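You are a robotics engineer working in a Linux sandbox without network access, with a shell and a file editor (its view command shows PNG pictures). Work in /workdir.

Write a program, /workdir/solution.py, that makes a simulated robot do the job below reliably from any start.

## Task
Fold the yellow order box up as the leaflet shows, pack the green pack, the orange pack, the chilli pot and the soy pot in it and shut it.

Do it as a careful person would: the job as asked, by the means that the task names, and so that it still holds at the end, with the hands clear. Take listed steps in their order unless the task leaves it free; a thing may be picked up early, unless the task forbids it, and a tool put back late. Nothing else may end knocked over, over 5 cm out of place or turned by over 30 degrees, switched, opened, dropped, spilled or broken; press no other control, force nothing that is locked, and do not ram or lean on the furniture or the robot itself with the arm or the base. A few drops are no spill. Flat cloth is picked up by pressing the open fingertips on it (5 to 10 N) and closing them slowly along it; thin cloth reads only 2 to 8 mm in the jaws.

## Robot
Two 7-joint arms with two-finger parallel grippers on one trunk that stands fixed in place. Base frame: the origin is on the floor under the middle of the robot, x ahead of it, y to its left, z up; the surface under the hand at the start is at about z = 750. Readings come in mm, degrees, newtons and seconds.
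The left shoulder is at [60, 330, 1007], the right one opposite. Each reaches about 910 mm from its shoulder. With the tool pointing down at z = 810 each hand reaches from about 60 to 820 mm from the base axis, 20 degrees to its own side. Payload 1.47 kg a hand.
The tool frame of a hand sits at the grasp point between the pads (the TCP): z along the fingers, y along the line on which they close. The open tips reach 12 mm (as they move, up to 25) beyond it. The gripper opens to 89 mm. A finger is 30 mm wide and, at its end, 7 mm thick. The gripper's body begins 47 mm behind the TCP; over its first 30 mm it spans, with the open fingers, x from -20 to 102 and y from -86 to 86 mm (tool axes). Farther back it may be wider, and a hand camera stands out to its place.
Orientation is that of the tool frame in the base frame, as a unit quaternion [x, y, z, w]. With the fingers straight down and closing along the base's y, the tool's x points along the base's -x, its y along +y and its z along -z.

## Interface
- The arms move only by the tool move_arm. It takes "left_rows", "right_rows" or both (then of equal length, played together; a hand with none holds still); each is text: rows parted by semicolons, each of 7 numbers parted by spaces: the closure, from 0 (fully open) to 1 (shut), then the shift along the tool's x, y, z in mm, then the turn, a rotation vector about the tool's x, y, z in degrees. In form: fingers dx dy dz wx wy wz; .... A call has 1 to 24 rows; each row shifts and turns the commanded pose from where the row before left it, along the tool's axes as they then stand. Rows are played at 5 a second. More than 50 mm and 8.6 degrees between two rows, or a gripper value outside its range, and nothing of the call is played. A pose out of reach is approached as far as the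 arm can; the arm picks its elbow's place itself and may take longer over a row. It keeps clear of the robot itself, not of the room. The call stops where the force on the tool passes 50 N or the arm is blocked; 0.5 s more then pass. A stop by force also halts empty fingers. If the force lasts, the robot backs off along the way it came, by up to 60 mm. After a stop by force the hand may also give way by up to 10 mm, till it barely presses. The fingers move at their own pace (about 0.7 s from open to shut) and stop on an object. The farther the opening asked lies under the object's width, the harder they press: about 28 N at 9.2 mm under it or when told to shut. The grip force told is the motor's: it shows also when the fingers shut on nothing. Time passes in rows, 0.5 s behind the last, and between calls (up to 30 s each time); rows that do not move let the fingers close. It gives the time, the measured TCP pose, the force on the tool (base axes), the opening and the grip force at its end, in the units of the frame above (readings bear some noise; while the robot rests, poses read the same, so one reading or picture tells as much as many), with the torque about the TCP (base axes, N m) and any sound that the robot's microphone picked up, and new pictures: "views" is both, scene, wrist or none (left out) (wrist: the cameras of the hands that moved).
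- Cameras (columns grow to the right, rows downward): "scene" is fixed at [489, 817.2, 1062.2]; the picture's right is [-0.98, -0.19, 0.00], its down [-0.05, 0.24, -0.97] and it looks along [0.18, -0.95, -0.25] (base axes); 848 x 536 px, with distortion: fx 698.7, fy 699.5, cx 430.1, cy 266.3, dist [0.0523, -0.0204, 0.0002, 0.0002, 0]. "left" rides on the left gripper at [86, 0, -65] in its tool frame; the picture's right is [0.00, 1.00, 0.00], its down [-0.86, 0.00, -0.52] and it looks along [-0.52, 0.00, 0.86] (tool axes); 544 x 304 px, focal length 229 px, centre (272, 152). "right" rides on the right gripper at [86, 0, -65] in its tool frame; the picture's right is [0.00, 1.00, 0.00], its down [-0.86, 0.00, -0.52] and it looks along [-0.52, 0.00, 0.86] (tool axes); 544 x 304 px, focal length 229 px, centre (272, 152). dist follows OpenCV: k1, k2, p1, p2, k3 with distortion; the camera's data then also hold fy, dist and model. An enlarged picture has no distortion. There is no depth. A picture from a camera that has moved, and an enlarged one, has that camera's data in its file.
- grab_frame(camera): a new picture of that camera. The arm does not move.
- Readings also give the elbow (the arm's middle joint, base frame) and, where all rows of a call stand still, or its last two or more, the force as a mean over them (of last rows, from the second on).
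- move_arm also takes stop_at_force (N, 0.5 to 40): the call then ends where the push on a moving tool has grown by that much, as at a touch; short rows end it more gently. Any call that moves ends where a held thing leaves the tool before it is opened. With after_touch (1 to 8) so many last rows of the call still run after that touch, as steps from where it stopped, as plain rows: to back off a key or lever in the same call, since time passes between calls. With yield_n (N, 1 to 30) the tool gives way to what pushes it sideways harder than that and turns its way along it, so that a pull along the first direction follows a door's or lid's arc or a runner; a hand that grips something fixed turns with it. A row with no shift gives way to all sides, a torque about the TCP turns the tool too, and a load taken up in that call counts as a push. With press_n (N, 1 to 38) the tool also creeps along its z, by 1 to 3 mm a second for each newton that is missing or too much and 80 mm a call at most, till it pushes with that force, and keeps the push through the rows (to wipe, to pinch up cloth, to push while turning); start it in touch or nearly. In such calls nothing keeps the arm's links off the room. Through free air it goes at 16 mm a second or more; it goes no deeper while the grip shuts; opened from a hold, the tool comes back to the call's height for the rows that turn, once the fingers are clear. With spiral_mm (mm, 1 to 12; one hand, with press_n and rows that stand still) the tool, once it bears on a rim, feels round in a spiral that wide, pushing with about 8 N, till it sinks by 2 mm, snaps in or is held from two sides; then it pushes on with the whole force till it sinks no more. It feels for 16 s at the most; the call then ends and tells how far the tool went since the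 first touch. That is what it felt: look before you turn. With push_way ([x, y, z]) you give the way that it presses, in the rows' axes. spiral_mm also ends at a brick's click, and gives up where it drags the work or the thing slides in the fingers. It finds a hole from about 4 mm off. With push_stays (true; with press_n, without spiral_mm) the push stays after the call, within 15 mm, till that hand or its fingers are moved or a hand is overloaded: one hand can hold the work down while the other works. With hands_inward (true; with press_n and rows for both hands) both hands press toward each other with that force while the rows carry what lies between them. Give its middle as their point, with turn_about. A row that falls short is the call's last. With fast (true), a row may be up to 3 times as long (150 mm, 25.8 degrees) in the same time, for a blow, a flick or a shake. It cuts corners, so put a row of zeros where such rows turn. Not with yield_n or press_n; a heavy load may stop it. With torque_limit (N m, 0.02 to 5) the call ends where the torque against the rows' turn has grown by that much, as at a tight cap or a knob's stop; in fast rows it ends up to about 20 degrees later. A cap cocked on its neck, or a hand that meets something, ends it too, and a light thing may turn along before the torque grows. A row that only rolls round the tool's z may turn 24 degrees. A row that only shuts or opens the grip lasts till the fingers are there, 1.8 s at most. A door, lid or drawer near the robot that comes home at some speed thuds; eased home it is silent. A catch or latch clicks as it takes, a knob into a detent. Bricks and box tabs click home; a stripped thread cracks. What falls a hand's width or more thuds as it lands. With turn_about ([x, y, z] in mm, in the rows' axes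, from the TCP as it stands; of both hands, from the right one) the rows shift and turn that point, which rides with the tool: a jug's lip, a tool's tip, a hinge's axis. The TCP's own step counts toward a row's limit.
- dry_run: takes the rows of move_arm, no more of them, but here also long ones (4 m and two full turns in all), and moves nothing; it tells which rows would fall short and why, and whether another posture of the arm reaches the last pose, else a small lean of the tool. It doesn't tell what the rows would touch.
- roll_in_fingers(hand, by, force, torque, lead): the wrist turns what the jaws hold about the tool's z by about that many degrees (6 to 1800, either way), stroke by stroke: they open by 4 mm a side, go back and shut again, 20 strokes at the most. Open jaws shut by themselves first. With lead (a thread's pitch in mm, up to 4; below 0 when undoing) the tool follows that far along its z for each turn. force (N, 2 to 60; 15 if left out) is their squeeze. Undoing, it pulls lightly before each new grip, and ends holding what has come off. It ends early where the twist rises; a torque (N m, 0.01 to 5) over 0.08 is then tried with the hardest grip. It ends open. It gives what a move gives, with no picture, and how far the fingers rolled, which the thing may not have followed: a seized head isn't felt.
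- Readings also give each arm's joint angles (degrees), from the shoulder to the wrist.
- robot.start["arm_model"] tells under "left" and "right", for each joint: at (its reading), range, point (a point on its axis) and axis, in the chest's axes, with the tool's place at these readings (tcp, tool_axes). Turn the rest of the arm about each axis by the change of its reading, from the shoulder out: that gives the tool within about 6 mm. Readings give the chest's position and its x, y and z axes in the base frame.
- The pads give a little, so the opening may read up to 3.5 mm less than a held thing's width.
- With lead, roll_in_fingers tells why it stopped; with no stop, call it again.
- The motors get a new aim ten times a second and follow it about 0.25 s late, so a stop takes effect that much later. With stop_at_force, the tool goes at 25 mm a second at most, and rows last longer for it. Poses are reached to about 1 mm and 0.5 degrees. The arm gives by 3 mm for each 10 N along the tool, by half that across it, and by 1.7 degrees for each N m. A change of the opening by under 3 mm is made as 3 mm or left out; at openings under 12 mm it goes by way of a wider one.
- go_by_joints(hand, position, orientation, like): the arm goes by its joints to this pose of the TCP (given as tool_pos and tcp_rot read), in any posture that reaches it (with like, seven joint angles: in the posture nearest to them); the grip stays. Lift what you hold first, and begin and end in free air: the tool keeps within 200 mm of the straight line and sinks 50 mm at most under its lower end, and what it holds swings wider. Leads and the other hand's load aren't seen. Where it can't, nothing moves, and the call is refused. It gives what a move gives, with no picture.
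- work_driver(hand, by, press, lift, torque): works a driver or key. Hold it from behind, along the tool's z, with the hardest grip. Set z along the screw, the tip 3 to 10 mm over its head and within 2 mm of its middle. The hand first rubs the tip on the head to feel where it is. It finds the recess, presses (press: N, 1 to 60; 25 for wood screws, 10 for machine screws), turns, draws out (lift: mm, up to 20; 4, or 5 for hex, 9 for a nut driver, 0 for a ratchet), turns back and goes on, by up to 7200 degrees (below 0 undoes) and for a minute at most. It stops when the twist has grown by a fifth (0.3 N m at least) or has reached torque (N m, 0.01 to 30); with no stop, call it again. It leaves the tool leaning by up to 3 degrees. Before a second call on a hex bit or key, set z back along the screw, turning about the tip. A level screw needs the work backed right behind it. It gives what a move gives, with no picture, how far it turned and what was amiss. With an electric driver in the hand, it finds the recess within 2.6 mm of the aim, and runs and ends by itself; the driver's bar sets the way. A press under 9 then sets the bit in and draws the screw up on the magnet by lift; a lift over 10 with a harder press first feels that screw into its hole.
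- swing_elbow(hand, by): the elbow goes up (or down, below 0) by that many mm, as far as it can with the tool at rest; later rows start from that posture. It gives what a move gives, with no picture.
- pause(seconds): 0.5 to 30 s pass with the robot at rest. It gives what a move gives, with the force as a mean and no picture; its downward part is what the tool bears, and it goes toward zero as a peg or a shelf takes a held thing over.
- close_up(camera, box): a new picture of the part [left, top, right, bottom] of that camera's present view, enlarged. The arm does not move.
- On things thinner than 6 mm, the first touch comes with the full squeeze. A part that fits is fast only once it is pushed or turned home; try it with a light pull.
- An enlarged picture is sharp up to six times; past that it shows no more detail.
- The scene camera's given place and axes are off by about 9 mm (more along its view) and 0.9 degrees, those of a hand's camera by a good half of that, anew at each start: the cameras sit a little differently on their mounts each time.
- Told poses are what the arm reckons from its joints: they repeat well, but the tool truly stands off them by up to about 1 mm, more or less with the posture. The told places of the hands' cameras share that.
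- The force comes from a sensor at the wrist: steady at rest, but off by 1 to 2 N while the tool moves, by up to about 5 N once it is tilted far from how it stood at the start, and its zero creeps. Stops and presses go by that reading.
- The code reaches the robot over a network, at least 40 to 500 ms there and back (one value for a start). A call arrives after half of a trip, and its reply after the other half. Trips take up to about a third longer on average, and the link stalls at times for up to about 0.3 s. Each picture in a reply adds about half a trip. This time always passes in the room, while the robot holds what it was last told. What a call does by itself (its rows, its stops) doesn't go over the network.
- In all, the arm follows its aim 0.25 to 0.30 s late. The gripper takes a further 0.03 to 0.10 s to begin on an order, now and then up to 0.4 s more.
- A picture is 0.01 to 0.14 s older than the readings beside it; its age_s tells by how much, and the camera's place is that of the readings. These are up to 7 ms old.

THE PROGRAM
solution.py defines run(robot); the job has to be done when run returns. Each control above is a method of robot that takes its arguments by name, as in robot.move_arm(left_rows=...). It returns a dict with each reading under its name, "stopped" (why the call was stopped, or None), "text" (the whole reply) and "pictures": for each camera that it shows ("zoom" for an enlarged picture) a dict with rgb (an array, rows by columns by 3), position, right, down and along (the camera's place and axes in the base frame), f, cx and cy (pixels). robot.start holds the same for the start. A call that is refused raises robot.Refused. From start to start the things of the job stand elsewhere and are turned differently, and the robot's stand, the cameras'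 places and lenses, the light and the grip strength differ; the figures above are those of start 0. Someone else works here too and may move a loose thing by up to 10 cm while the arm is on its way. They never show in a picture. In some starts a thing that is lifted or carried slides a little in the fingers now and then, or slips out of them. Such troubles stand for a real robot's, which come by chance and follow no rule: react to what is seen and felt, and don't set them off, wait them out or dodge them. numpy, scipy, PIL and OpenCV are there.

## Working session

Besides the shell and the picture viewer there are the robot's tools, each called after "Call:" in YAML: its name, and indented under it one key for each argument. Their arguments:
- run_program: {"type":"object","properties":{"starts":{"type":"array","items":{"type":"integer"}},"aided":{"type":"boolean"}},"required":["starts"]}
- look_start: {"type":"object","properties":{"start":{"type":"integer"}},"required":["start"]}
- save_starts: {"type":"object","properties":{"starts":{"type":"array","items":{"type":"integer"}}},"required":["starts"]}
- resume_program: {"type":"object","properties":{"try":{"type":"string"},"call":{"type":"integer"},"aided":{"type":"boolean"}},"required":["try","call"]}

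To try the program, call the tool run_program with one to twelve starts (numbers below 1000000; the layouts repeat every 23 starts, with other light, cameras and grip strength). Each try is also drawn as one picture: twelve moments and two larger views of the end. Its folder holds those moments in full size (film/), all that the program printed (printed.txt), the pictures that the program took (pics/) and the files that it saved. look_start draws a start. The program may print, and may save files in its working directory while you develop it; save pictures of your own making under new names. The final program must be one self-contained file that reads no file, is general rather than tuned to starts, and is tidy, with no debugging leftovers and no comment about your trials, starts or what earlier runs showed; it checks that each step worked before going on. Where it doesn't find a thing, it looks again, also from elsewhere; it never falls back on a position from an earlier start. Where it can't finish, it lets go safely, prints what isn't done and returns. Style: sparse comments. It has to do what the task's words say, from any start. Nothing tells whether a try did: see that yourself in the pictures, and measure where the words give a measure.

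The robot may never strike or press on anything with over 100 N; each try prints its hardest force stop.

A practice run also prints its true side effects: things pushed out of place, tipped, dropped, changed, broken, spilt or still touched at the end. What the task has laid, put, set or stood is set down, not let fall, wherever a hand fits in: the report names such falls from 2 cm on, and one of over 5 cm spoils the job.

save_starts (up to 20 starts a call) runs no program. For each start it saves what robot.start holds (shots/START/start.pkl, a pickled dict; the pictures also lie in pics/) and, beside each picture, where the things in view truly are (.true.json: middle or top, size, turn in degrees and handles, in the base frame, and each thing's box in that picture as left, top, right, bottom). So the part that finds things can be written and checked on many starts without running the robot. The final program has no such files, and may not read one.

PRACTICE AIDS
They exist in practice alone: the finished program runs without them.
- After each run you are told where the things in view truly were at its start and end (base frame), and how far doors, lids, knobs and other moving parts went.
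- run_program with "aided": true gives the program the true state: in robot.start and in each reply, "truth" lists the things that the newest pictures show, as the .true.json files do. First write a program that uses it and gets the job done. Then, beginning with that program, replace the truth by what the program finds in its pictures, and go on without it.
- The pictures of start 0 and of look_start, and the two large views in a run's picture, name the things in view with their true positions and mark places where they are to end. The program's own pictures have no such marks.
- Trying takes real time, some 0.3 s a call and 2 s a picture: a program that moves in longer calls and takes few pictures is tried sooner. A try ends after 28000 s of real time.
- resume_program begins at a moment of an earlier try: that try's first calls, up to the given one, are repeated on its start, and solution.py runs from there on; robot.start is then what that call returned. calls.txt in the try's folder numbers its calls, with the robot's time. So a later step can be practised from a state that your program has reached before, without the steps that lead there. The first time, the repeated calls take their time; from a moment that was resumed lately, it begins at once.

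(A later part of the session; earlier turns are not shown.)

```bash
cd /workdir && cat dev/ops.py
```

```text
# ---------------------------------------------------------------- the job

EAR_IN = 73
# Stances for park: camera's heading, distance from the middle, place along the box.
SURVEYS = [(75, 200, 20), (50, 190, 90), (85, 240, -30)]
SEARCHES = [(-135, 220, -40), (-60, 200, 80), (-110, 230, 110), (-160, 130, -70), (75, 200, 20)]


class Hands:
    """Moves that all steps share."""

    def __init__(self, robot):
        self.robot, self.arms = robot, Arms(robot)
        self.mounts = {s: np.zeros(6) for s in NAME}
        self.box, self.edge, self.goal, self.angles, self.views = None, None, None, {}, []
        self.items, self.fallen, self.lost, self.squeeze = {}, set(), False, 0

    def P(self, *a, **k):
        return self.box.pose(*a, **k)

    def about(self, pose, point, by):
        """The pose turned about a point of the box, by a rotation vector in the box's axes."""
        R, point = turn(self.box.R @ by), self.box.world(point)
        return Pose(pose.gap, point + R @ (pose.tip - point), R @ pose.R)

    def shifted(self, s, by, gap=None):
        return self.arms.aim[s].moved(self.box.R @ np.multiply(by, [s, 1, 1]), gap)

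    def go(self, s, keys, step=40, **options):
        stop = self.arms.move({s: keys}, step, **options)
        if stop:
            raise Failed('the %s hand was stopped: %s' % (NAME[s], stop))

    def route(self, s, goal, height):
        here = self.arms.aim[s]
        z = max(self.box.origin[2] + height, here.tip[2], goal.tip[2])
        up = here.moved([0, 0, z - here.tip[2]])
        keys = [up] + self.arms.swing(s, up, goal.moved([0, 0, z - goal.tip[2]]))
        return [in_reach(s, key) for key in keys] + [goal] * 2

    def travel(self, s, goal, height=150):
        self.go(s, self.route(s, goal, height))
        self.arms.sync(s)

    def park(self, cam=75, u=200, y=20, hands=NAME):
        """Lifts the hands to either side of the box, by default to where their cameras see all of it."""
        x0, y0, z0 = self.box.origin
        stand = Place(np.clip(x0, 450, 540), np.clip(y0, -80, 80), z0, -90)
        for s in sorted(hands, key=lambda s: s * stand.local(self.arms.aim[s].tip)[0]):
            goal = stand.pose(s, u, y, 240, FULL, cam)
            # A wrist that has folded over the other way is turned back well clear of the box.
            if self.arms.read(s, 'joint angles')[5] < 0:
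                self.go(s, self.arms.aim[s].moved(stand.world([s * 280, -60, 280]) - self.arms.aim[s].tip, FULL))
                self.arms.jump(s, stand.pose(s, 280, 90, 280, FULL, 75))
            if not self.is_at(s, goal):
                self.travel(s, goal, 240)
                if abs(cam) < 90:
                    self.arms.straighten(s)

    def is_at(self, s, pose):
        here = self.arms.aim[s]
        return (np.linalg.norm(here.tip - pose.tip) < 25 and np.linalg.norm(turn_of(here.R.T @ pose.R)) < 5
                and abs(here.gap - pose.gap) < 1)

    def feel(self, s, by):
        """Creeps along `by`; returns where the fingertips touched, or None."""
        if not self.arms.move({s: self.arms.aim[s].moved(by)}, 2, carrying=True, stop_at_force=5):
            return None
        touch = self.arms.aim[s]
        self.mark('felt %s' % touch.tip.round(1))
        self.go(s, touch.moved(np.multiply(by, -8 / np.linalg.norm(by))), 8)
        return touch.tip

    def bear_down(self, s, force):
        """Lowers the hand, which is about to touch the card, until it presses with that force."""
        rest = self.arms.read(s, 'force')[2]
        self.go(s, self.arms.aim[s].moved([0, 0, self.box.origin[2] + CARD - 3 - self.arms.aim[s].tip[2]]), 4)
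        for _ in range(4):
            lack = force - (self.arms.read(s, 'force')[2] - rest)
            if lack < 2:
                return
            self.go(s, self.arms.aim[s].moved([0, 0, -min(0.45 * lack, 4)]), 2)
        self.mark('weak press %.1f' % lack)

    def hold(self, s, u, y, gap=60, cam=0, out=0, force=16, height=150):
        self.travel(s, self.P(s, u, y, 14, gap, cam, out, at=(13.5 * np.sign(out * cam), 0)), height)
        self.bear_down(s, force)

    def let_go(self, s, by=20):
        self.go(s, self.arms.aim[s].moved([0, 0, by]), 8)

    def retreat(self, hands=NAME):
        """Sets down what the hands hold, lets go and lifts them."""
        for s in NAME:
            self.arms.aim[s] = self.arms.measured(s, self.arms.aim[s].gap)
        for s in hands:
            if self.arms.aim[s].tip[2] > self.box.origin[2] + 225:
                continue
            opening = float(self.arms.read(s, 'opening'))
            if self.arms.read(s, 'finger_force') > 2:
                if opening > 1.2:
                    self.arms.move({s: self.arms.aim[s].moved([0, 0, -90])}, 4, carrying=True, stop_at_force=4)
                self.arms.move({s: [self.arms.aim[s].moved(gap=min(opening + 14, FULL))] * 3})
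            here = self.arms.aim[s]
            self.arms.move({s: [in_reach(s, here.moved([0, 0, up] - 40 * here.R[:, 2])) for up in (0, 50)]}, 12)

    def attempt(self, step, *args, hands=NAME):
        """Runs a step and tells whether it got to its end; if not, the hands draw back."""
        try:
            step(*args)
            return True
        except (Failed, self.robot.Refused) as trouble:
            print('Interrupted:', trouble)
            self.mark('INTERRUPTED %s' % trouble)
            self.retreat(hands)
            return False

    def touching(self, s, point, face, off=0, near=0, **stance):
        """Pose with the shut fingertips against a panel, given a point in it and its normal. With `near`, the
        jaws stand that far open and the finger nearer the robot touches."""
        pose = self.P(s, *point, near, **stance)
        n = self.box.R @ np.multiply(face, [s, 1, 1])
        if near:
            pose = pose.moved(pose.R[:, 1] * np.sign(pose.R[:, 1] @ self.box.R[:, 1]) * (near / 2 + 3.25))
        return pose.moved(n * (np.abs(n @ pose.R) @ [14.5, 3.25 if near else 6.5, 0] + CARD / 2 + off))


class Eyes(Hands):
    """Keeps track of the box and the things to pack."""

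    def look(self, hands=NAME):
        poses = {s: self.arms.measured(s) for s in NAME}
        return [View(s, self.robot.grab_frame(camera=NAME[s])['pictures'][NAME[s]], poses, self.mounts[s]) for s in hands]

    def calibrate(self):
        """Views of the flat blank from three sides tell how the cameras truly sit on the hands."""
        views = []
        for stance in ((-160, 130, -70), SEARCHES[0], SURVEYS[0]):
            self.park(*stance)
            views += self.look()
        shape = Shape(views, find_blank(views, self.box.origin[2]), {}).search().refine(list(self.mounts.values()))
        self.views = [View(view.s, view.picture, view.hands, view.mount) for view in views]
        shape = Shape(self.views, shape.model()[0], {}).refine(list(self.mounts.values()))
        self.box = shape.model()[0]
        self.mark('CALIBRATED q %.2f %s' % (shape.quality, np.round(list(self.mounts.values()), 1).tolist()))
        return shape.quality > 0.7

    def survey(self, expected=(), free=(), hands=NAME):
        """Measures the box's place and the creases named as free, starting from the angles expected."""
        self.angles.update(expected)
        fits = []
        for stance in SURVEYS:
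            self.park(*stance, hands=hands)
            views = self.look(hands)
            guess = self.box if self.angles else find_blank(views, self.box.origin[2])
            fits.append(Shape(views, guess, self.angles, free).search().refine())
            if fits[-1].quality > 0.65:
                break
        shape = max(fits, key=lambda fit: fit.quality)
        self.mark('SURVEY', shape)
        if shape.quality < 0.4:
            raise Failed('the box was not recognised')
        self.views, (self.box, self.angles) = shape.views, shape.model()

    def spot(self, name, views, around=None, half=560, boxed=False):
        """Notes the item's place if the views show it. A pot that fell may be tipped, and in the box it may lie on a pack."""
        around = [560, 0, self.box.origin[2]] if around is None else around
        score, place = max((find_item(view, name, around, half, not boxed) for view in views), key=lambda match: match[0])
        needed = 0.6 if is_pack(name) and not boxed else 0.5
        if name in self.fallen and not is_pack(name):
            areas = [(np.append(self.items[name].origin[:2], self.box.origin[2]), 300 if boxed else min(half, 300))]
            fit, lie = find_fallen_pot(views, name, areas + boxed * [(around, half), (around + [0, 0, ITEM_TOP], half)], self.edge)
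            if not boxed or score < 0.68 or fit > 0.62 and np.linalg.norm((lie.origin - place.origin)[:2]) > 12:
                score, place, needed = fit, lie, 0.62 if boxed else 0.53
        self.mark('spot', (name, score, place))
        if score >= needed:
            self.items[name] = place
        return score >= needed

    def search(self, names):
        for stance in SEARCHES:
            if names:
                self.park(*stance)
                views = self.look()
                names = [name for name in names if not self.spot(name, views)]
        if names:
            raise Failed('not found: the ' + ', the '.join(names))
        self.park()

    def side(self, name):
        return LEFT if self.items[name].origin[1] > 0 else RIGHT


class Setup(Eyes):
    """Brings the blank to the table's edge, where a finger can get under its front wall."""

    def feel_table(self):
        self.travel(RIGHT, self.P(RIGHT, 0, 0, 22, 0, self.box.yaw + 70))
        touch = self.feel(RIGHT, [0, 0, -45])
        if touch is None:
            raise Failed('the table was not felt')
        self.box = Place(*self.box.origin[:2], touch[2] - CARD, self.box.yaw)

    def feel_edge_at(self, x, y):
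        self.travel(LEFT, Pose(0, [x, y, self.box.origin[2] + 12], FORWARD), 60)
        if self.feel(LEFT, [0, 0, -21]) is not None:
            raise Failed('no gap was found in front of the table')
        touch = self.feel(LEFT, [self.box.origin[0] - x, 0, 0])
        if touch is None:
            raise Failed("the table's edge was not felt")
        return touch[0] + 15.5

    def feel_edge(self):
        """Returns a frame on the table's front edge, with y pointing into the table."""
        rim = self.box.world(RIM)
        def free(x):
            return [y for y in range(175, int(self.arms.aim[RIGHT].tip[1]) + 110, -25) if rim[np.abs(rim[:, 1] - y) < 30, 0].min(initial=np.inf) > x]
        y1 = (free(STAND_FRONT + 75) + [175])[0]
        x1 = self.feel_edge_at(STAND_FRONT + 30, y1)
        y2 = max(min(free(x1 + 5) + [y1]), -75)
        slant = 0
        if y1 - y2 >= 100:
            slant = np.degrees(np.arctan2(x1 - self.feel_edge_at(max(x1 - 40, STAND_FRONT + 30), y2), y1 - y2))
        return Place(x1, y1, self.box.origin[2], -90 - slant)

    def choose_place(self, edge):
        middle = np.mean([item.origin[1] for item in self.items.values()])
        u = edge.local([edge.origin[0], np.clip(middle, -20, 60), 0])[0]
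        return Place(*edge.world([u, 85, 0]), edge.yaw)

    def drag_ways(self, goal):
        """The blank goes most of the way before it turns, which keeps its lid off the things round it."""
        ends = [self.box, Place(*goal.world([0, 15, 0]), self.box.yaw), goal]
        if np.linalg.norm(self.box.origin - goal.origin) < 60:
            del ends[1]
        return [[a.toward(b, t) for t in np.linspace(0, 1, 13)] for a, b in zip(ends, ends[1:])]

    def clear_way(self, goal):
        swept = np.vstack([place.world(RIM) for way in self.drag_ways(goal) for place in way[2:]])[:, :2]
        moved = False
        for name in ITEMS:
            s, here, skew = self.side(name), self.items[name].origin, self.items[name].yaw - goal.yaw
            radius, side = (49, 25 * abs(cosd(skew)) + 42 * abs(sind(skew))) if is_pack(name) else (20, 20)
            def clear(p):
                u, y, _ = goal.local(p)
                ahead = y - radius - max(0, WORK_X - goal.origin[0])
                return (s * u - side > (310 if ahead < 95 else 275)
                        and np.linalg.norm(swept - p[:2], axis=1).min() > radius + 6)
            out = next(d for d in range(0, 400, 10) if clear(here + goal.R[:, 0] * s * d))
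            if out:
                self.move_aside(name, here + goal.R[:, 0] * s * (out + 15))
                moved = True
        return moved

    def drag(self, way):
        """Two fingertips press the blank along. It only turns with them when they press on a small panel."""
        spin = wrap(way[-1].yaw - way[0].yaw)
        if abs(spin) < 1.5:
            s, u, cam = RIGHT, 0, way[0].yaw + 70
        else:
            s, u, cam = RIGHT if spin < 0 else LEFT, 127, 90 if abs(spin) > 60 else -90
        self.hold(s, u, 0, 76, cam, force=9)
        z = self.box.local(self.arms.aim[s].tip)[2]
        self.go(s, [place.pose(s, u, 0, z, 76, cam) for place in way[1:]], 12)
        self.mark('dragged')
        self.let_go(s)

    def align(self, goal):
        for _ in range(10):
            (u, y, _), spin = goal.local(self.box.origin), wrap(goal.yaw - self.box.yaw)
            if abs(u) < 15 and -6 < y < 4 and abs(spin) < 2.3:
                return
            # The fingers give a little before the blank follows them.
            beyond = Place(*goal.world(-np.clip([u, y, 0], -3, 3)), goal.yaw + 1.5 * np.sign(spin) * (abs(spin) > 1.5))
            self.drag(self.drag_ways(beyond)[0])
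            self.survey()
        raise Failed("the blank did not come to the table's edge")


class Tray(Setup):
    """Steps 2 to 5 of the leaflet."""

    def scoop_front(self):
        """Puts the left hand's lower finger under the front wall's edge."""
        def finger(y, z, gap=60):
            return self.P(LEFT, 60, y, z, gap, -90, back=-40, at=(0, -gap / 2))
        self.go(LEFT, self.arms.aim[LEFT].moved(gap=60))
        self.arms.jump(LEFT, finger(-135, 130))
        self.travel(LEFT, finger(-135, 18), 0)
        self.go(LEFT, finger(-100, -24), 12)
        return finger

    def start_back_crease(self):
        """Bends the back wall's crease a little, so that a finger fits under the lid."""
        self.hold(RIGHT, 40, 88)
        finger = self.scoop_front()
        def carry(a, off=0):
            return finger(HALF_Y - (174 + off) * cosd(a) + 22 * sind(40), (174 + off) * sind(a) - 22 * cosd(40))
        self.go(LEFT, [carry(a) for a in arc(0, 62, 3)], 12)
        self.mark('lifted')
        self.go(LEFT, [carry(48, 5), carry(36, 15), carry(28, 50)], 15)
        self.go(LEFT, self.shifted(LEFT, [60, 0, 40]))
        self.let_go(RIGHT, 60)
        self.travel(RIGHT, self.P(RIGHT, 30, 32, 50, 60), 60)
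        self.go(RIGHT, [self.P(RIGHT, 30, 32, 26, 60), self.P(RIGHT, 30, 25, CARD - 1, 60)], 6)
        self.let_go(RIGHT)

    def raise_front(self):
        self.hold(RIGHT, 60, 25)
        finger = self.scoop_front()
< truncated lines 313-519 >
...       """Grips an item on the table after a look from close above; returns its place, turned like the hand."""
        width, fallen, views = ITEMS[name][0], name in self.fallen, []
        def stance(yaw=None):
            item = self.items[name]
            keyed = is_pack(name) or item.tilt == ON_SIDE
            if yaw is None:
                # Near the standing box the camera has to point away from it.
                inward = -50 if lean and np.linalg.norm(item.origin - self.box.origin) < 230 else 70 * (lean and not keyed)
                yaw = bearing(s, self.item_hand(name, item, 0, width, lean)) - 90 + s * inward
            return Place(*item.origin, yaw + keyed * wrap(2 * (item.yaw - yaw)) / 2)
        for _ in range(6):
            before = stance()
            for z in (65, 150):
                self.travel(s, in_reach(s, self.item_hand(name, before, z, width + 28, lean)), 70 + 170 * fallen)
                # From one side alone, a fallen pot's lid and foot look alike.
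                views = views[-2:] * (fallen and not is_pack(name)) + self.look([s])
                if self.spot(name, views, before.origin, 150):
                    break
            else:
                self.search([name])
            at = stance(before.yaw)
            if np.linalg.norm(at.origin - before.origin) < 20 and abs(wrap(at.yaw - before.yaw)) < 15:
                if z > 65:
                    self.travel(s, self.item_hand(name, at, 55, width + 28, lean), 70)
                if self.grip(s, name, at, 0, 28, lean):
                    return at
                views = []
        raise Failed('the %s could not be gripped' % name)

    def carry(self, s, name, way, step=20):
        """Takes the held item along a way of (place, height, gap, lean) and notes where it got to, or was lost."""
        stop = self.arms.move({s: [self.item_hand(name, *key) for key in way]}, step, carrying=True)
        self.items[name] = Place(*self.arms.aim[s].tip[:2], self.box.origin[2], way[-1][0].yaw)
        self.mark('carried %s' % self.holds(s))
        self.lost = not self.holds(s)
        if self.lost:
            print('The %s slipped out of the fingers.' % name)
            self.fallen.add(name)
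        elif stop:
            raise Failed('the %s was stopped on its way' % name)
        else:
            self.arms.sync(s)

    def set_down(self, s, name, level, room):
        """Lowers what is still held until it stands, lets go and lifts the hand."""
        here = self.arms.aim[s]
        if self.holds(s):
            foot = self.item_hand(name, self.box, level).tip[2]
            self.arms.move({s: here.moved([0, 0, foot - here.tip[2]])}, 4, carrying=True, stop_at_force=5)
        free = self.arms.aim[s].moved(gap=ITEMS[name][0] + room)
        self.go(s, [free] * 3 + [free.moved([0, 0, self.box.origin[2] + 95 - free.tip[2]])], 12)

    def move_aside(self, name, goal):
        s = self.side(name)
        for _ in range(3):
            at = self.take(s, name, 0)
            self.carry(s, name, [(at, 6, None, 0), (Place(*goal, at.yaw), 6, None, 0)], 10)
            self.set_down(s, name, 0, 20)
            if not self.lost:
                return
        raise Failed('the %s could not be moved aside' % name)

    def over(self, s, x, y, skew=0):
        """An item's place in or beside the box; toward the box the hand turns its camera away from the lid."""
        return Place(*self.box.world([x, y, 0]), self.box.yaw + skew + s * np.interp(s * x, [60, 270], [180, 135]))

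    def withdraw(self, s, name):
        here = self.arms.aim[s]
        self.go(s, here.moved([0, 0, self.box.origin[2] + 100 - here.tip[2]]), 12)
        x = self.box.local(here.tip)[0]
        if abs(x) < 100:
            self.go(s, [self.item_hand(name, self.over(s, u, -15), 95, here.gap) for u in (x, s * 270)])

    def leave_in_box(self, s, name):
        self.set_down(s, name, CARD, 4)
        self.withdraw(s, name)

    def way_to(self, at, there, z):
        """From close to the box the way leads outward first."""
        (u, y, _), aside = self.box.local(at.origin), self.box.local(there.origin)[0]
        out = Place(*self.box.world([aside if abs(u) < 230 else u, y, 0]), at.yaw)
        return [(at, z), (out, z)] + [(Place(*there.origin, yaw), z) for yaw in arc(at.yaw, there.yaw, 45)]

    def turn_up(self, s, name, at):
        """Tips a fallen pot a quarter turn back. If it lies on its side, which its width in the jaws confirms,
        with its lid away from the camera, it is only turned about."""
        pot = self.items[name]
        if pot.tilt == ON_SIDE and self.arms.read(s, 'opening') > 36.5 and abs(wrap(at.yaw - pot.yaw)) > 90:
            self.carry(s, name, self.way_to(at, self.over(s, s * 270, -15), 10))
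        else:
            there = Place(*self.box.world([s * 280, -15, 0]), self.box.yaw - s * 80)
            self.carry(s, name, self.way_to(at, there, 10) + [(there, 22, None, -52)])
        self.set_down(s, name, 0, 20)

    def carry_in(self, name, x, y):
        """Takes the item from the table and sets it down at (x, y) in the box."""
        s = self.side(name)
        at = self.take(s, name, 16)
        if self.items[name].tilt:
            return self.turn_up(s, name, at)
        way = [(self.over(s, u, v), z) for u, v, z in ((s * 170, -15, 72), (x, -15, 72), (x, y, 68), (x, y, 36))]
        self.carry(s, name, self.way_to(at, self.over(s, s * 270, -15), 38) + way)
        self.leave_in_box(s, name)

    def reach_in(self, s, name, at, gap):
        self.travel(s, self.item_hand(name, self.over(s, s * 270, -15), 95, gap), 240)
        self.go(s, [self.item_hand(name, place, 95, gap) for place in (self.over(s, self.box.local(at.origin)[0], -15), at)])

    def draw_inward(self, name, to):
        """Where no finger fits in beside the item, the fingertips draw it toward the box's middle by its top."""
        u, v, _ = self.seat(name)
        s, top = RIGHT if u > 0 else LEFT, self.items[name].origin[2] - self.box.origin[2] + ITEM_TOP
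        def hand(z):
            return self.P(1, np.clip(u, -72, 72), np.clip(v, -33, 30), z, 0, 180, back=-16, at=(12.5, 0))
        self.reach_in(s, name, self.over(s, u, -15), 0)
        self.go(s, [hand(100), hand(top + 20)], 15)
        if self.arms.move({s: hand(top - 10)}, 2, carrying=True, stop_at_force=3):
            pressed = self.arms.aim[s].moved([0, 0, -1.2])
            drawn = pressed.moved(self.box.R[:, 0] * (s * to - u))
            self.go(s, [pressed, pressed, drawn, drawn, drawn.moved([0, 0, 6])], 3)
            self.mark('drawn')
        self.withdraw(s, name)

    def shift_in_box(self, name, x, y):
        """Takes up an item that lies elsewhere in the box and sets it down at (x, y), or on the table if it is tipped."""
        s, width, item, (u, v, skew) = self.side(name), ITEMS[name][0], self.items[name], self.seat(name)
        level = item.origin[2] - self.box.origin[2]
        # Beside a pot, only the thin ends of the fingers fit in between the packs.
        z = level + 9 * (level < 10 and not is_pack(name))
        at = self.over(s, np.clip(u, -50, 50), np.clip(v, -33, 30), np.clip(skew, -35, 35))
        if abs(u) > 54:
            return self.draw_inward(name, 42)
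        self.reach_in(s, name, at, width + 8)
        if not self.grip(s, name, at, z, 8, 16):
            return self.leave_in_box(s, name)
        if item.tilt:
            way = [(self.over(s, u, -15), z - level + up) for u, up in ((u, 72), (s * 170, 72), (s * 270, 38))]
            self.carry(s, name, [(at, z - level + 72)] + way)
            return self.leave_in_box(s, name) if self.lost else self.set_down(s, name, 0, 20)
        lift = z - level + (36 if level > 10 or np.hypot(u - x, v - y) > 25 else 8)
        self.carry(s, name, [(at, lift), (self.over(s, x, y), lift)], 10)
        self.leave_in_box(s, name)

    def seat(self, name):
        """Where the item lies in the box's frame, and how far it is turned from a lie that suits the jaws."""
        item = self.items[name]
        period = 180 if is_pack(name) else 90 if item.tilt == ON_SIDE else 1
        return *self.box.local(item.origin)[:2], (item.yaw - self.box.yaw + period / 2) % period - period / 2

    def seen_in_box(self, name):
        """Whether the last survey shows the item in the box; if it is seen nowhere, it is taken to be beside it."""
        u, v, _ = self.seat(name)
        if self.spot(name, self.views, self.box.world([0, 0, CARD]), 90, boxed=True):
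            u, v, _ = self.seat(name)
            return abs(u) < HALF_X - 12 and abs(v) < HALF_Y - 12
        if name not in self.fallen and not is_pack(name):
            self.fallen.add(name)
            return self.seen_in_box(name)
        self.items[name] = Place(*self.box.world([np.copysign(220, u), v, 0]), self.items[name].yaw)
        return False

    def stands(self, name):
        return not self.items[name].tilt and self.items[name].origin[2] < self.box.origin[2] + 10

    def pack(self, name, x, y):
        boxed = False
        for _ in range(10):
            self.attempt(self.shift_in_box if boxed else self.carry_in, name, x, y)
            self.survey()
            boxed = abs(self.seat(name)[0]) < 190 and self.seen_in_box(name)
            if boxed:
                u, v, skew = self.seat(name)
                in_place = (u * np.sign(x) > 32 if x else abs(u) < 17) and abs(v - y) < 12 and abs(skew) < 14
                if in_place and self.stands(name) and not self.lost:
                    return
        raise Failed('the %s did not come to lie in its place' % name)

    def spread(self):
        """Opens the jaws between the packs to make room for the pots."""
        def hand(z, gap, y=4):
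            return self.P(RIGHT, 0, y, z, gap, 180, back=-16)
        self.travel(RIGHT, hand(100, 0, -21), 100)
        self.go(RIGHT, [hand(75, 0), hand(20, 0)], 12)
        self.go(RIGHT, [hand(20, gap) for gap in (15, 15, 22, 22, 28, 28, 34, 34, 40, 40, 45, 45, 45, 38)], 15)
        self.go(RIGHT, [hand(75, 38), hand(105, 38, -21)], 15)
        self.go(RIGHT, self.P(RIGHT, 270, -15, 110, 38, -130, back=-16))

    def outlying(self, name):
        """Whether a pack lies where a wing of the lid will come down; no wall hides it from the camera opposite."""
        across = [view for view in self.views if view.s * self.seat(name)[0] < 0]
        self.spot(name, across, self.box.world([0, 0, CARD]), 90, boxed=True)
        return abs(self.seat(name)[0]) > 51.5


class Closing(Packing):
    """Steps 6 and 7 of the leaflet."""

    def pinch_lid(self):
        """Takes the lid by its top and breaks its crease in; the light box would slide away from a stiff one."""
        def hand(z, gap):
            return self.P(RIGHT, 20, HALF_Y, z, gap, -90)
        self.travel(RIGHT, hand(245, 50), 245)
        self.go(RIGHT, [hand(160, 50), hand(160, 0), hand(160, 0)], 20)
        bends = [*arc(0, 48, 4), *arc(48, -4, 4), 0]
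        self.go(RIGHT, [self.about(hand(160, 0), [0, HALF_Y, WALL + 1], [a, 0, 0]) for a in bends], 10)

    def fold_wing(self, s):
        """The near finger takes the wing round its crease, then the jaws shut on wing and lid."""
        def finger(a, off=0):
            return self.touching(s, [90 + 35 * cosd(a), HALF_Y - 35 * sind(a), 122], [sind(a), cosd(a), 0], off, near=46,
                                 cam=90, out=57, back=np.interp(a, [30, 90], [20, 0]))
        def jaws(gap):
            return self.P(s, 60, HALF_Y - max(gap / 2 - 6.5, 0), 122, gap, 90, 57)
        self.travel(s, finger(0, 14).moved(self.box.R @ [s * 60, 0, 25]), 130)
        self.go(s, [finger(0, 14)] + [finger(a) for a in arc(0, 135, 12)], 12)
        self.go(s, [jaws(gap) for gap in (28, 13, 0, 0, 13, 13, 0, 0, 0)], 13)
        self.mark('wing pinched %s %s' % (self.arms.read(s, 'opening'), self.arms.read(s, 'finger_force')))
        if not 3.5 < self.arms.read(s, 'opening') < 14:
            raise Failed('the %s wing is not between the jaws' % NAME[s])
        self.angles['wing', s] = 100

    def let_wing_go(self, s):
        def hand(u, gap):
            return self.P(s, u, HALF_Y + 7 - gap / 2, 122, gap, 90, 57)
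        self.go(s, [hand(60, 14), hand(60, 72), hand(60, 72)], 12)
        self.go(s, [hand(125, 72), hand(190, 72).moved([0, 0, 30])], 25)

    def fold_tuck(self):
        def finger(a, off=0):
            return self.touching(RIGHT, [25, HALF_Y - 38 * sind(a), 173 + 38 * cosd(a)], [0, cosd(a), sind(a)], off, out=20)
        self.travel(RIGHT, finger(0, 10), 240)
        self.go(RIGHT, [finger(a) for a in arc(0, 146, 12)], 10)
        self.go(RIGHT, [finger(a) for a in arc(130, 70, 15)] + [finger(70, 25)], 15)
        self.angles['tuck'] = 72
        self.go(RIGHT, self.shifted(RIGHT, [170, 0, 0]))

    def fold_left_wing(self):
        """The right hand holds the lid while the left folds its wing; then the left holds on for the other flaps."""
        self.pinch_lid()
        self.fold_wing(LEFT)
        free = self.arms.aim[RIGHT].moved(gap=40)
        self.go(RIGHT, [free, free, free.moved([0, 0, 85])], 25)

    def backstop(self):
        """A lid that has been down once no longer springs against the far finger, and the box would slide away."""
        def hand(u, y):
            return self.touching(LEFT, [u, y, 32], [0, 1, 0], out=55, back=20)
        self.travel(LEFT, hand(190, 90).moved([0, 0, 50]), 130)
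        self.go(LEFT, [hand(170, 90), hand(0, 90)], 25)
        self.go(LEFT, hand(0, HALF_Y + 1), 8)

    def lower_lid(self):
        """The far finger pushes the lid down while the near one keeps the tuck flap inside the front wall."""
        def hand(a, gap, tilt=0, r=72):
            y, z = HALF_Y - r * sind(a) + cosd(a), WALL + 1 + r * cosd(a) + sind(a)
            return self.P(RIGHT, 10, y, z, gap, -90, back=-tilt, at=(0, gap / 2))
        again = self.angles['lid'] > 25
        if again:
            keys = [hand(48, 86, r=88).moved([0, 0, 30]), hand(52, 86, r=88), hand(57, 80, r=80)]
            self.backstop()
        else:
            keys = [hand(a, 86, r=min(100, 100 - a * 28 / 48)) for a in arc(-6, 48, 6)] + [hand(57, 86)]
        self.travel(RIGHT, keys[0], 215)
        self.go(RIGHT, keys[1:] + [hand(58, 62), hand(59, 50, 7)] + [hand(60, 38.5, 14)] * 3, 8)
        self.mark('tuck in')
        self.go(RIGHT, [hand(a, 38.5, 14) for a in arc(60, 72, 2)], 4)
        self.mark('lid 72')
        self.arms.move({RIGHT: [hand(73, 62, 14), hand(89, 60, r=78)]}, 4, stop_at_force=12)
        self.mark('lid 89')
        self.go(RIGHT, self.shifted(RIGHT, [0, 0, 45]), 10)
        if again:
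            self.go(LEFT, [self.shifted(LEFT, by) for by in ([0, 25, 0], [190, 25, 20])], 25)

    def press_lid(self, force):
        self.travel(RIGHT, self.P(RIGHT, 0, -42, 125, 0, -90), 125)
        self.arms.move({RIGHT: self.P(RIGHT, 0, -42, 52, 0, -90)}, 4, stop_at_force=force)
        self.mark('lid pressed')
        self.go(RIGHT, self.shifted(RIGHT, [0, 0, 50]), 10)
```

```bash
cd /workdir && cat dev/lib.py; cat mkfinal mkdev; cat dev/r1.py
```

```text
import re

import numpy as np
import cv2
from scipy.optimize import least_squares
from scipy.spatial.transform import Rotation as Rot

LEFT, RIGHT = -1, 1
NAME = {LEFT: 'left', RIGHT: 'right'}
FULL = 88.8
TABLE_Z = 750
STAND_FRONT = 180
WORK_X = 485


class Failed(Exception):
    pass


def turn(v):
    return cv2.Rodrigues(np.radians(np.asarray(v, float)))[0]


def turn_of(R):
    return Rot.from_matrix(R).as_rotvec(degrees=True)


def sind(a):
    return np.sin(np.radians(a))


def cosd(a):
    return np.cos(np.radians(a))


def wrap(a):
    return (a + 180) % 360 - 180


def arc(a0, a1, step=8):
    return np.linspace(a0, a1, int(np.ceil(abs(a1 - a0) / step)) + 1)


# ---------------------------------------------------------------- the blank
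# Box frame: origin on the table under the middle of the floor, x to the right, y toward the lid.

CARD = 2.0
HALF_X, HALF_Y, WALL = 98.3, 58.4, 57.0


def blank_panels():
    """name: (parent, point on the crease, axis of the crease, outline as it lies flat)"""
    def both(half):
        return half + [(-x, y) for x, y in reversed(half)]
    corner = [(62 + 24 * cosd(a), 258.5 + 24 * sind(a)) for a in (0, 22.5, 45, 67.5, 90)]
    panels = {
        'floor': (None, (0, 0), (1, 0), both([(98.3, -58.4), (98.3, 58.4)])),
        'front': ('floor', (0, -58.4), (-1, 0), both([(96.8, -115.4), (96.8, -58.4)])),
        'back': ('floor', (0, 58.4), (1, 0), both([(96.0, 58.4), (96.0, 115.2)])),
        'lid': ('back', (0, 115.2), (1, 0), both([(90.5, 115.2), (90.5, 230.3)])),
        'tuck': ('lid', (0, 230.3), (1, 0), both([(86, 230.3)] + corner)),
    }
    ear = [(96, 60.6), (147, 60.6), (151.3, 64.5), (151.3, 98.5), (126, 112), (96, 114)]
    wing = [(90, 117.5), (97, 118.7), (105, 122), (114, 129), (126, 145), (139.3, 167.5), (139.3, 208.5), (90, 226)]
    for s in (LEFT, RIGHT):
        for name, parent, x, shape in (
                ('front ear', 'front', 96, [(x, -y) for x, y in reversed(ear)]),
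                ('back ear', 'back', 96, ear),
                ('wing', 'lid', 90, wing),
                ('outer', 'floor', 98.3, [(98.3, -60), (155.3, -60), (155.3, 60), (98.3, 60)]),
                ('top', ('outer', s), 155.3, [(155.3, -57), (160, -57), (160, 57), (155.3, 57)]),
                ('inner', ('top', s), 160, [(160, -56.5), (217, -53.5), (217, 53.5), (160, 56.5)])):
            outline = [(s * u, y) for u, y in shape]
            panels[name, s] = (parent, (s * x, 0), (0, -s), outline[::s])
    return panels


def along_outline(outline, step=7):
    points, directions = [], []
    for a, b in zip(outline, outline[1:] + outline[:1]):
        a, way = np.array([*a, 0]), np.array([*np.subtract(b, a), 0])
        n = max(1, round(np.linalg.norm(way) / step))
        points += [a + way * (k + 0.5) / n for k in range(n)]
        directions += [way / np.linalg.norm(way)] * n
    return np.array(points), np.array(directions)


PANELS = blank_panels()
EDGES = {name: along_outline(panel[3]) for name, panel in PANELS.items()}
RIM = np.vstack([points for points, _ in EDGES.values()])

# name: (width, colour)
ITEMS = {'green pack': (50, (55, 130, 50)), 'orange pack': (50, (215, 105, 25)),
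         'chilli pot': (40, (170, 35, 28)), 'soy pot': (40, (35, 25, 20))}
ITEM_TOP = 29
ON_SIDE, UPSIDE_DOWN = 79, 180


def is_pack(name):
    return name.endswith('pack')


def pairs(*names):
    return [(name, s) for name in names for s in NAME]


# ---------------------------------------------------------------- the arms

def reach(gap):
    """How far the fingertips stand beyond the TCP at this opening."""
    return np.sqrt(55 ** 2 - (gap / 2 - 8) ** 2) - 29.7


class Pose:
    """Opening, point midway between the fingertips, and tool axes."""

    def __init__(self, gap, tip, R):
        self.gap, self.tip, self.R = gap, np.array(tip, float), R

    @property
    def tcp(self):
        return self.tip - self.R[:, 2] * reach(self.gap)

    def moved(self, by=(0, 0, 0), gap=None):
        return Pose(self.gap if gap is None else gap, self.tip + by, self.R)

    def toward(self, other, t):
        return Pose(self.gap + t * (other.gap - self.gap), self.tip + t * (other.tip - self.tip),
                    self.R @ turn(t * turn_of(self.R.T @ other.R)))


class Place:
    """A level frame; yaw is that of its x axis. A pot that lies there is tipped toward its y by `tilt`."""

    def __init__(self, x, y, z, yaw, tilt=0):
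        self.origin, self.yaw, self.tilt, self.R = np.array([x, y, z], float), yaw, tilt, turn([0, 0, yaw])

    def toward(self, other, t):
        return Place(*self.origin + t * (other.origin - self.origin), self.yaw + t * wrap(other.yaw - self.yaw))

    def world(self, p):
        return np.asarray(p, float) @ self.R.T + self.origin

    def local(self, p):
        return (np.asarray(p, float) - self.origin) @ self.R

    def pose(self, s, u, y, z, gap=0, cam=0, out=0, back=0, at=(0, 0)):
        """Hand pose for side s, with u = s * x. The camera points cam degrees outward from +y; the hand leans
        outward and toward +y. The point placed is `at`: (toward the camera, outward at cam = 0) from the tips' middle."""
        x = np.array([s * sind(cam), cosd(cam), 0])
        down = np.array([0, 0, -1.0])
        R = self.R @ turn([-back, s * out, 0]) @ np.column_stack([x, np.cross(down, x), down])
        return Pose(gap, self.world([s * u, y, z]) - R @ [at[0], s * at[1], 0], R)


FORWARD = np.diag([1.0, -1.0, -1.0])


def lean_and_heading(R):
    """Splits tool axes into a lean from the vertical (rotation vector) and the camera's heading."""
    axis = np.cross([0, 0, -1], R[:, 2])
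    size = np.linalg.norm(axis)
    lean = axis / max(size, 1e-9) * np.degrees(np.arctan2(size, -R[2, 2]))
    x = turn(-lean) @ R[:, 0]
    return lean, np.degrees(np.arctan2(x[1], x[0]))


def bearing(s, pose):
    """Heading from the shoulder to the wrist."""
    x, y, _ = pose.tcp - 247 * pose.R[:, 2]
    return np.degrees(np.arctan2(y + 330 * s, x - 60))


def in_reach(s, pose):
    """The pose, drawn toward the shoulder if the arm would be stretched there."""
    x, y, z = pose.tcp - 247 * pose.R[:, 2] - [60, -330 * s, 1007]
    share = min(1, np.sqrt(690 ** 2 - z ** 2) / np.hypot(x, y))
    return pose.moved([(share - 1) * x, (share - 1) * y, 0])


class Arms:
    def __init__(self, robot):
        self.robot, self.now, self.clicks = robot, dict(robot.start), 0
        self.aim = {s: self.measured(s) for s in NAME}

    def read(self, s, what):
        return np.array(self.now[NAME[s] + '_' + what], float)

    def measured(self, s, gap=None):
        gap = min(float(self.read(s, 'opening')), FULL) if gap is None else gap
        R = Rot.from_quat(self.read(s, 'tcp_rot')).as_matrix()
        return Pose(gap, self.read(s, 'tool_pos') + R[:, 2] * reach(gap), R)

    def rows(self, s, poses):
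        last, rows = self.aim[s], []
        for p in poses:
            row = [np.clip(1 - p.gap / FULL, 0, 1), *last.R.T @ (p.tcp - last.tcp), *turn_of(last.R.T @ p.R)]
            rows.append(' '.join('%.4f' % v for v in row))
            last = p
        return '; '.join(rows)

    def sample(self, s, keys, step):
        """Row poses along straight legs through the key poses."""
        last, poses = self.aim[s], []
        for key in keys:
            spin = np.linalg.norm(turn_of(last.R.T @ key.R)) / 8.3
            n = max(np.linalg.norm(key.tcp - last.tcp) / step, spin, abs(key.gap - last.gap) / max(step, 10))
            n = max(1, int(np.ceil(n - 1e-6)))
            poses += [last.toward(key, k / n) for k in range(1, n + 1)]
            last = key
        return poses

    def swing(self, s, a, b):
        """Key poses from a to b. The hand comes upright on the way, which keeps the wrist clear of its
        stretched posture, and rolls the way round that its last joint allows."""
        (lean_a, head_a), (lean_b, head_b) = lean_and_heading(a.R), lean_and_heading(b.R)
        q = self.read(s, 'joint angles')
        near = bearing(s, a) - s * (q[6] + q[4] * cosd(q[5] / 2))
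        head_a = near + wrap(head_a - near)
        head_b = bearing(s, b) + wrap(head_b - bearing(s, b))
        direct = np.linalg.norm(lean_b - lean_a) < 25 and abs(head_b - head_a) < 45
        keys = []
        for t in np.arange(1, 10) / 9:
            lean = lean_a + t * (lean_b - lean_a) if direct else max(0, 1 - 3 * t) * lean_a + max(0, 3 * t - 2) * lean_b
            head = head_a + (head_b - head_a) * np.clip(1.8 * t - 0.4, 0, 1)
            keys.append(Pose(a.gap + t * (b.gap - a.gap), a.tip + t * (b.tip - a.tip), turn(lean) @ turn([0, 0, head]) @ FORWARD))
        return keys

    def sync(self, s):
        """In free air the aim is set to the measured pose, so that errors do not add up."""
        off = np.linalg.norm(self.measured(s).tcp - self.aim[s].tcp)
        self.aim[s] = self.measured(s, self.aim[s].gap)
        if off > 15:
            raise Failed('the %s arm fell short by %d mm' % (NAME[s], off))

    def posture(self, s, pose, twist):
        """Joint angles for the pose with the upper arm twisted that far; 0 has the elbow in line with the wrist."""
        model = self.robot.start['arm_model'][NAME[s]]
        def misses(rest):
            R, t = np.eye(3), np.array(self.robot.start['chest position'], float)
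            for angle, point, axis in zip(np.insert(rest, 2, twist) - model['at'], model['point'], model['axis']):
                fold = turn(np.multiply(axis, angle))
                R, t = R @ fold, t + R @ (point - fold @ point)
            return np.r_[R @ model['tcp'] + t - pose.tcp, 5 * turn_of(model['tool_axes'] @ R.T @ pose.R)]
        ahead = bearing(s, pose)
        rest = least_squares(misses, [s * ahead, 0, 110, 0, 70, s * wrap(ahead - lean_and_heading(pose.R)[1])]).x
        return np.insert(rest, 2, twist).tolist()

    def jump(self, s, pose, twist=0):
        """Goes by the joints; on straight rows the elbow drifts, and can draw the wrist into its stretched posture."""
        self.now.update(self.robot.go_by_joints(hand=NAME[s], position=pose.tcp.tolist(), like=self.posture(s, pose, twist),
                                                orientation=Rot.from_matrix(pose.R).as_quat().tolist()))
        self.aim[s] = pose
        self.sync(s)

    def straighten(self, s):
        """Brings the elbow back in line. An upright upper arm has no side to swing it to, so the hand steps out or in."""
        (_, tilt, twist, *_), pose = self.read(s, 'joint angles'), self.aim[s]
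        if abs(twist) > 10:
            self.jump(s, pose.moved(turn([0, 0, bearing(s, pose)])[:, 0] * np.copysign(80, tilt) * (abs(tilt) < 14)))
            self.move({s: [pose] * 2})
            self.sync(s)

    def move(self, ways, step=40, carrying=False, **options):
        """Takes each hand in `ways` through its key poses; returns why it stopped early, or None."""
        plans = {s: self.sample(s, keys if isinstance(keys, list) else [keys], step) for s, keys in ways.items()}
        n = max(map(len, plans.values()))
        plans = {s: p + p[-1:] * (n - len(p)) for s, p in plans.items()}
        while any(plans.values()):
            part = {s: p[:24] for s, p in plans.items()}
            reply = self.robot.move_arm(**{NAME[s] + '_rows': self.rows(s, p) for s, p in part.items()}, **options)
            self.now.update(reply)
            self.clicks += str(reply.get('heard')).count('click')
            short = re.search(r'out of reach.*', reply['text'])
            stop = reply['stopped'] or short and short.group()
            if not stop:
                self.aim.update({s: p[-1] for s, p in part.items()})
                plans = {s: p[24:] for s, p in plans.items()}
                continue
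            row = re.search(r'row (\d+)', stop)
            row = min(int(row.group(1)) if row else 24, min(map(len, part.values()))) - 1
            pressing = {s: p for s, p in self.aim.items() if s not in part and np.linalg.norm(self.measured(s).tcp - p.tcp) > 2}
            self.aim = {s: self.measured(s, part[s][row].gap if s in part else p.gap) for s, p in self.aim.items()}
            slightly_short = 'stretched' in stop or re.search(r'short by \d\.\d+ mm and \d\.', stop)
            if slightly_short and all(len(p) > row + 1 for p in plans.values()):
                row += 1
            # Card that comes away from a pushing finger is also reported as a lost load.
            elif carrying or 'left the tool' not in stop:
                return stop
            rest = {s: p[row:] for s, p in plans.items()}
            return (pressing and self.move(pressing, 4)) or self.move(rest, max(step, 45), carrying, **options)
        return None
#!/bin/bash
cd /workdir; cat dev/lib.py dev/see.py dev/ops.py dev/job.py | grep -v 'self\.mark(' > solution.py; python3 -c "import ast;ast.parse(open('solution.py').read())"; wc -l solution.py
#!/bin/bash
cd /workdir; ./mk dev/lib.py dev/see.py dev/ops.py dev/job.py dev/dbg.py "$@"
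import sys,glob,json,os
exec(open('/workdir/solution.py').read())
def load(run):
    out=[]
    for p in sorted(glob.glob(f'/workdir/runs/{run}/pics/*.png')):
        if 'scene' in p: continue
        j=json.load(open(p[:-3]+'json')); j['rgb']=cv2.imread(p)[...,::-1].copy(); j['n']=int(os.path.basename(p)[:3]); j['s']=LEFT if 'left' in p else RIGHT; out.append(j)
    return out
def pose(p):
    C=np.column_stack([p['right'],p['down'],p['along']]); a=np.arcsin(.517)
    T=np.column_stack([[0,1,0],[-np.cos(a),0,-np.sin(a)],[-np.sin(a),0,np.cos(a)]]); R=C@T.T
    return Pose(FULL,np.array(p['position'])-R@[86,0,-65]+R[:,2]*reach(FULL),R)
def duos(run):
    P=load(run); return [(a,b) for a,b in zip(P,P[1:]) if a['s']==LEFT and b['s']==RIGHT and b['n']==a['n']+1]
def views(d,M): H={p['s']:pose(p) for p in d}; return [View(p['s'],p,H,M[p['s']]) for p in d]
def calib(D,z=750):
    M={s:np.zeros(6) for s in NAME}; V=sum([views(d,M) for d in D[1:4]],[])
    sh=Shape(V,find_blank(V,z),{}).search().refine(list(M.values())); V=sum([views(d,M) for d in D[1:4]],[])
    sh=Shape(V,sh.model()[0],{}).refine(list(M.values())); return M,sh
if __name__=='__main__':
    D=duos('057_start157'); print([d[0]['n'] for d in D]); M,sh=calib(D); print(sh.quality,sh.values.round(1),np.round(list(M.values()),1))
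    box=Place(533,-20,750,-90); be=pairs('back ear'); ears=pairs('front ear','back ear')
    for d,ang,free in ((D[-6],{},[]),(D[-5],{'back':22},['back']),(D[-4],{'front':68,'back':95,**dict.fromkeys(be,-25)},['front','back']+be),(D[-3],{'front':55,'back':85,**dict.fromkeys(ears,80)},['front','back']+ears)):
        V=views(d,M); sh=Shape(V,box,ang,free).search().refine(); box,A=sh.model(); print(d[0]['n'],round(sh.quality,2),sh.values.round(1))
    print([flap_angle(V,box,A,e) for e in ears])
```

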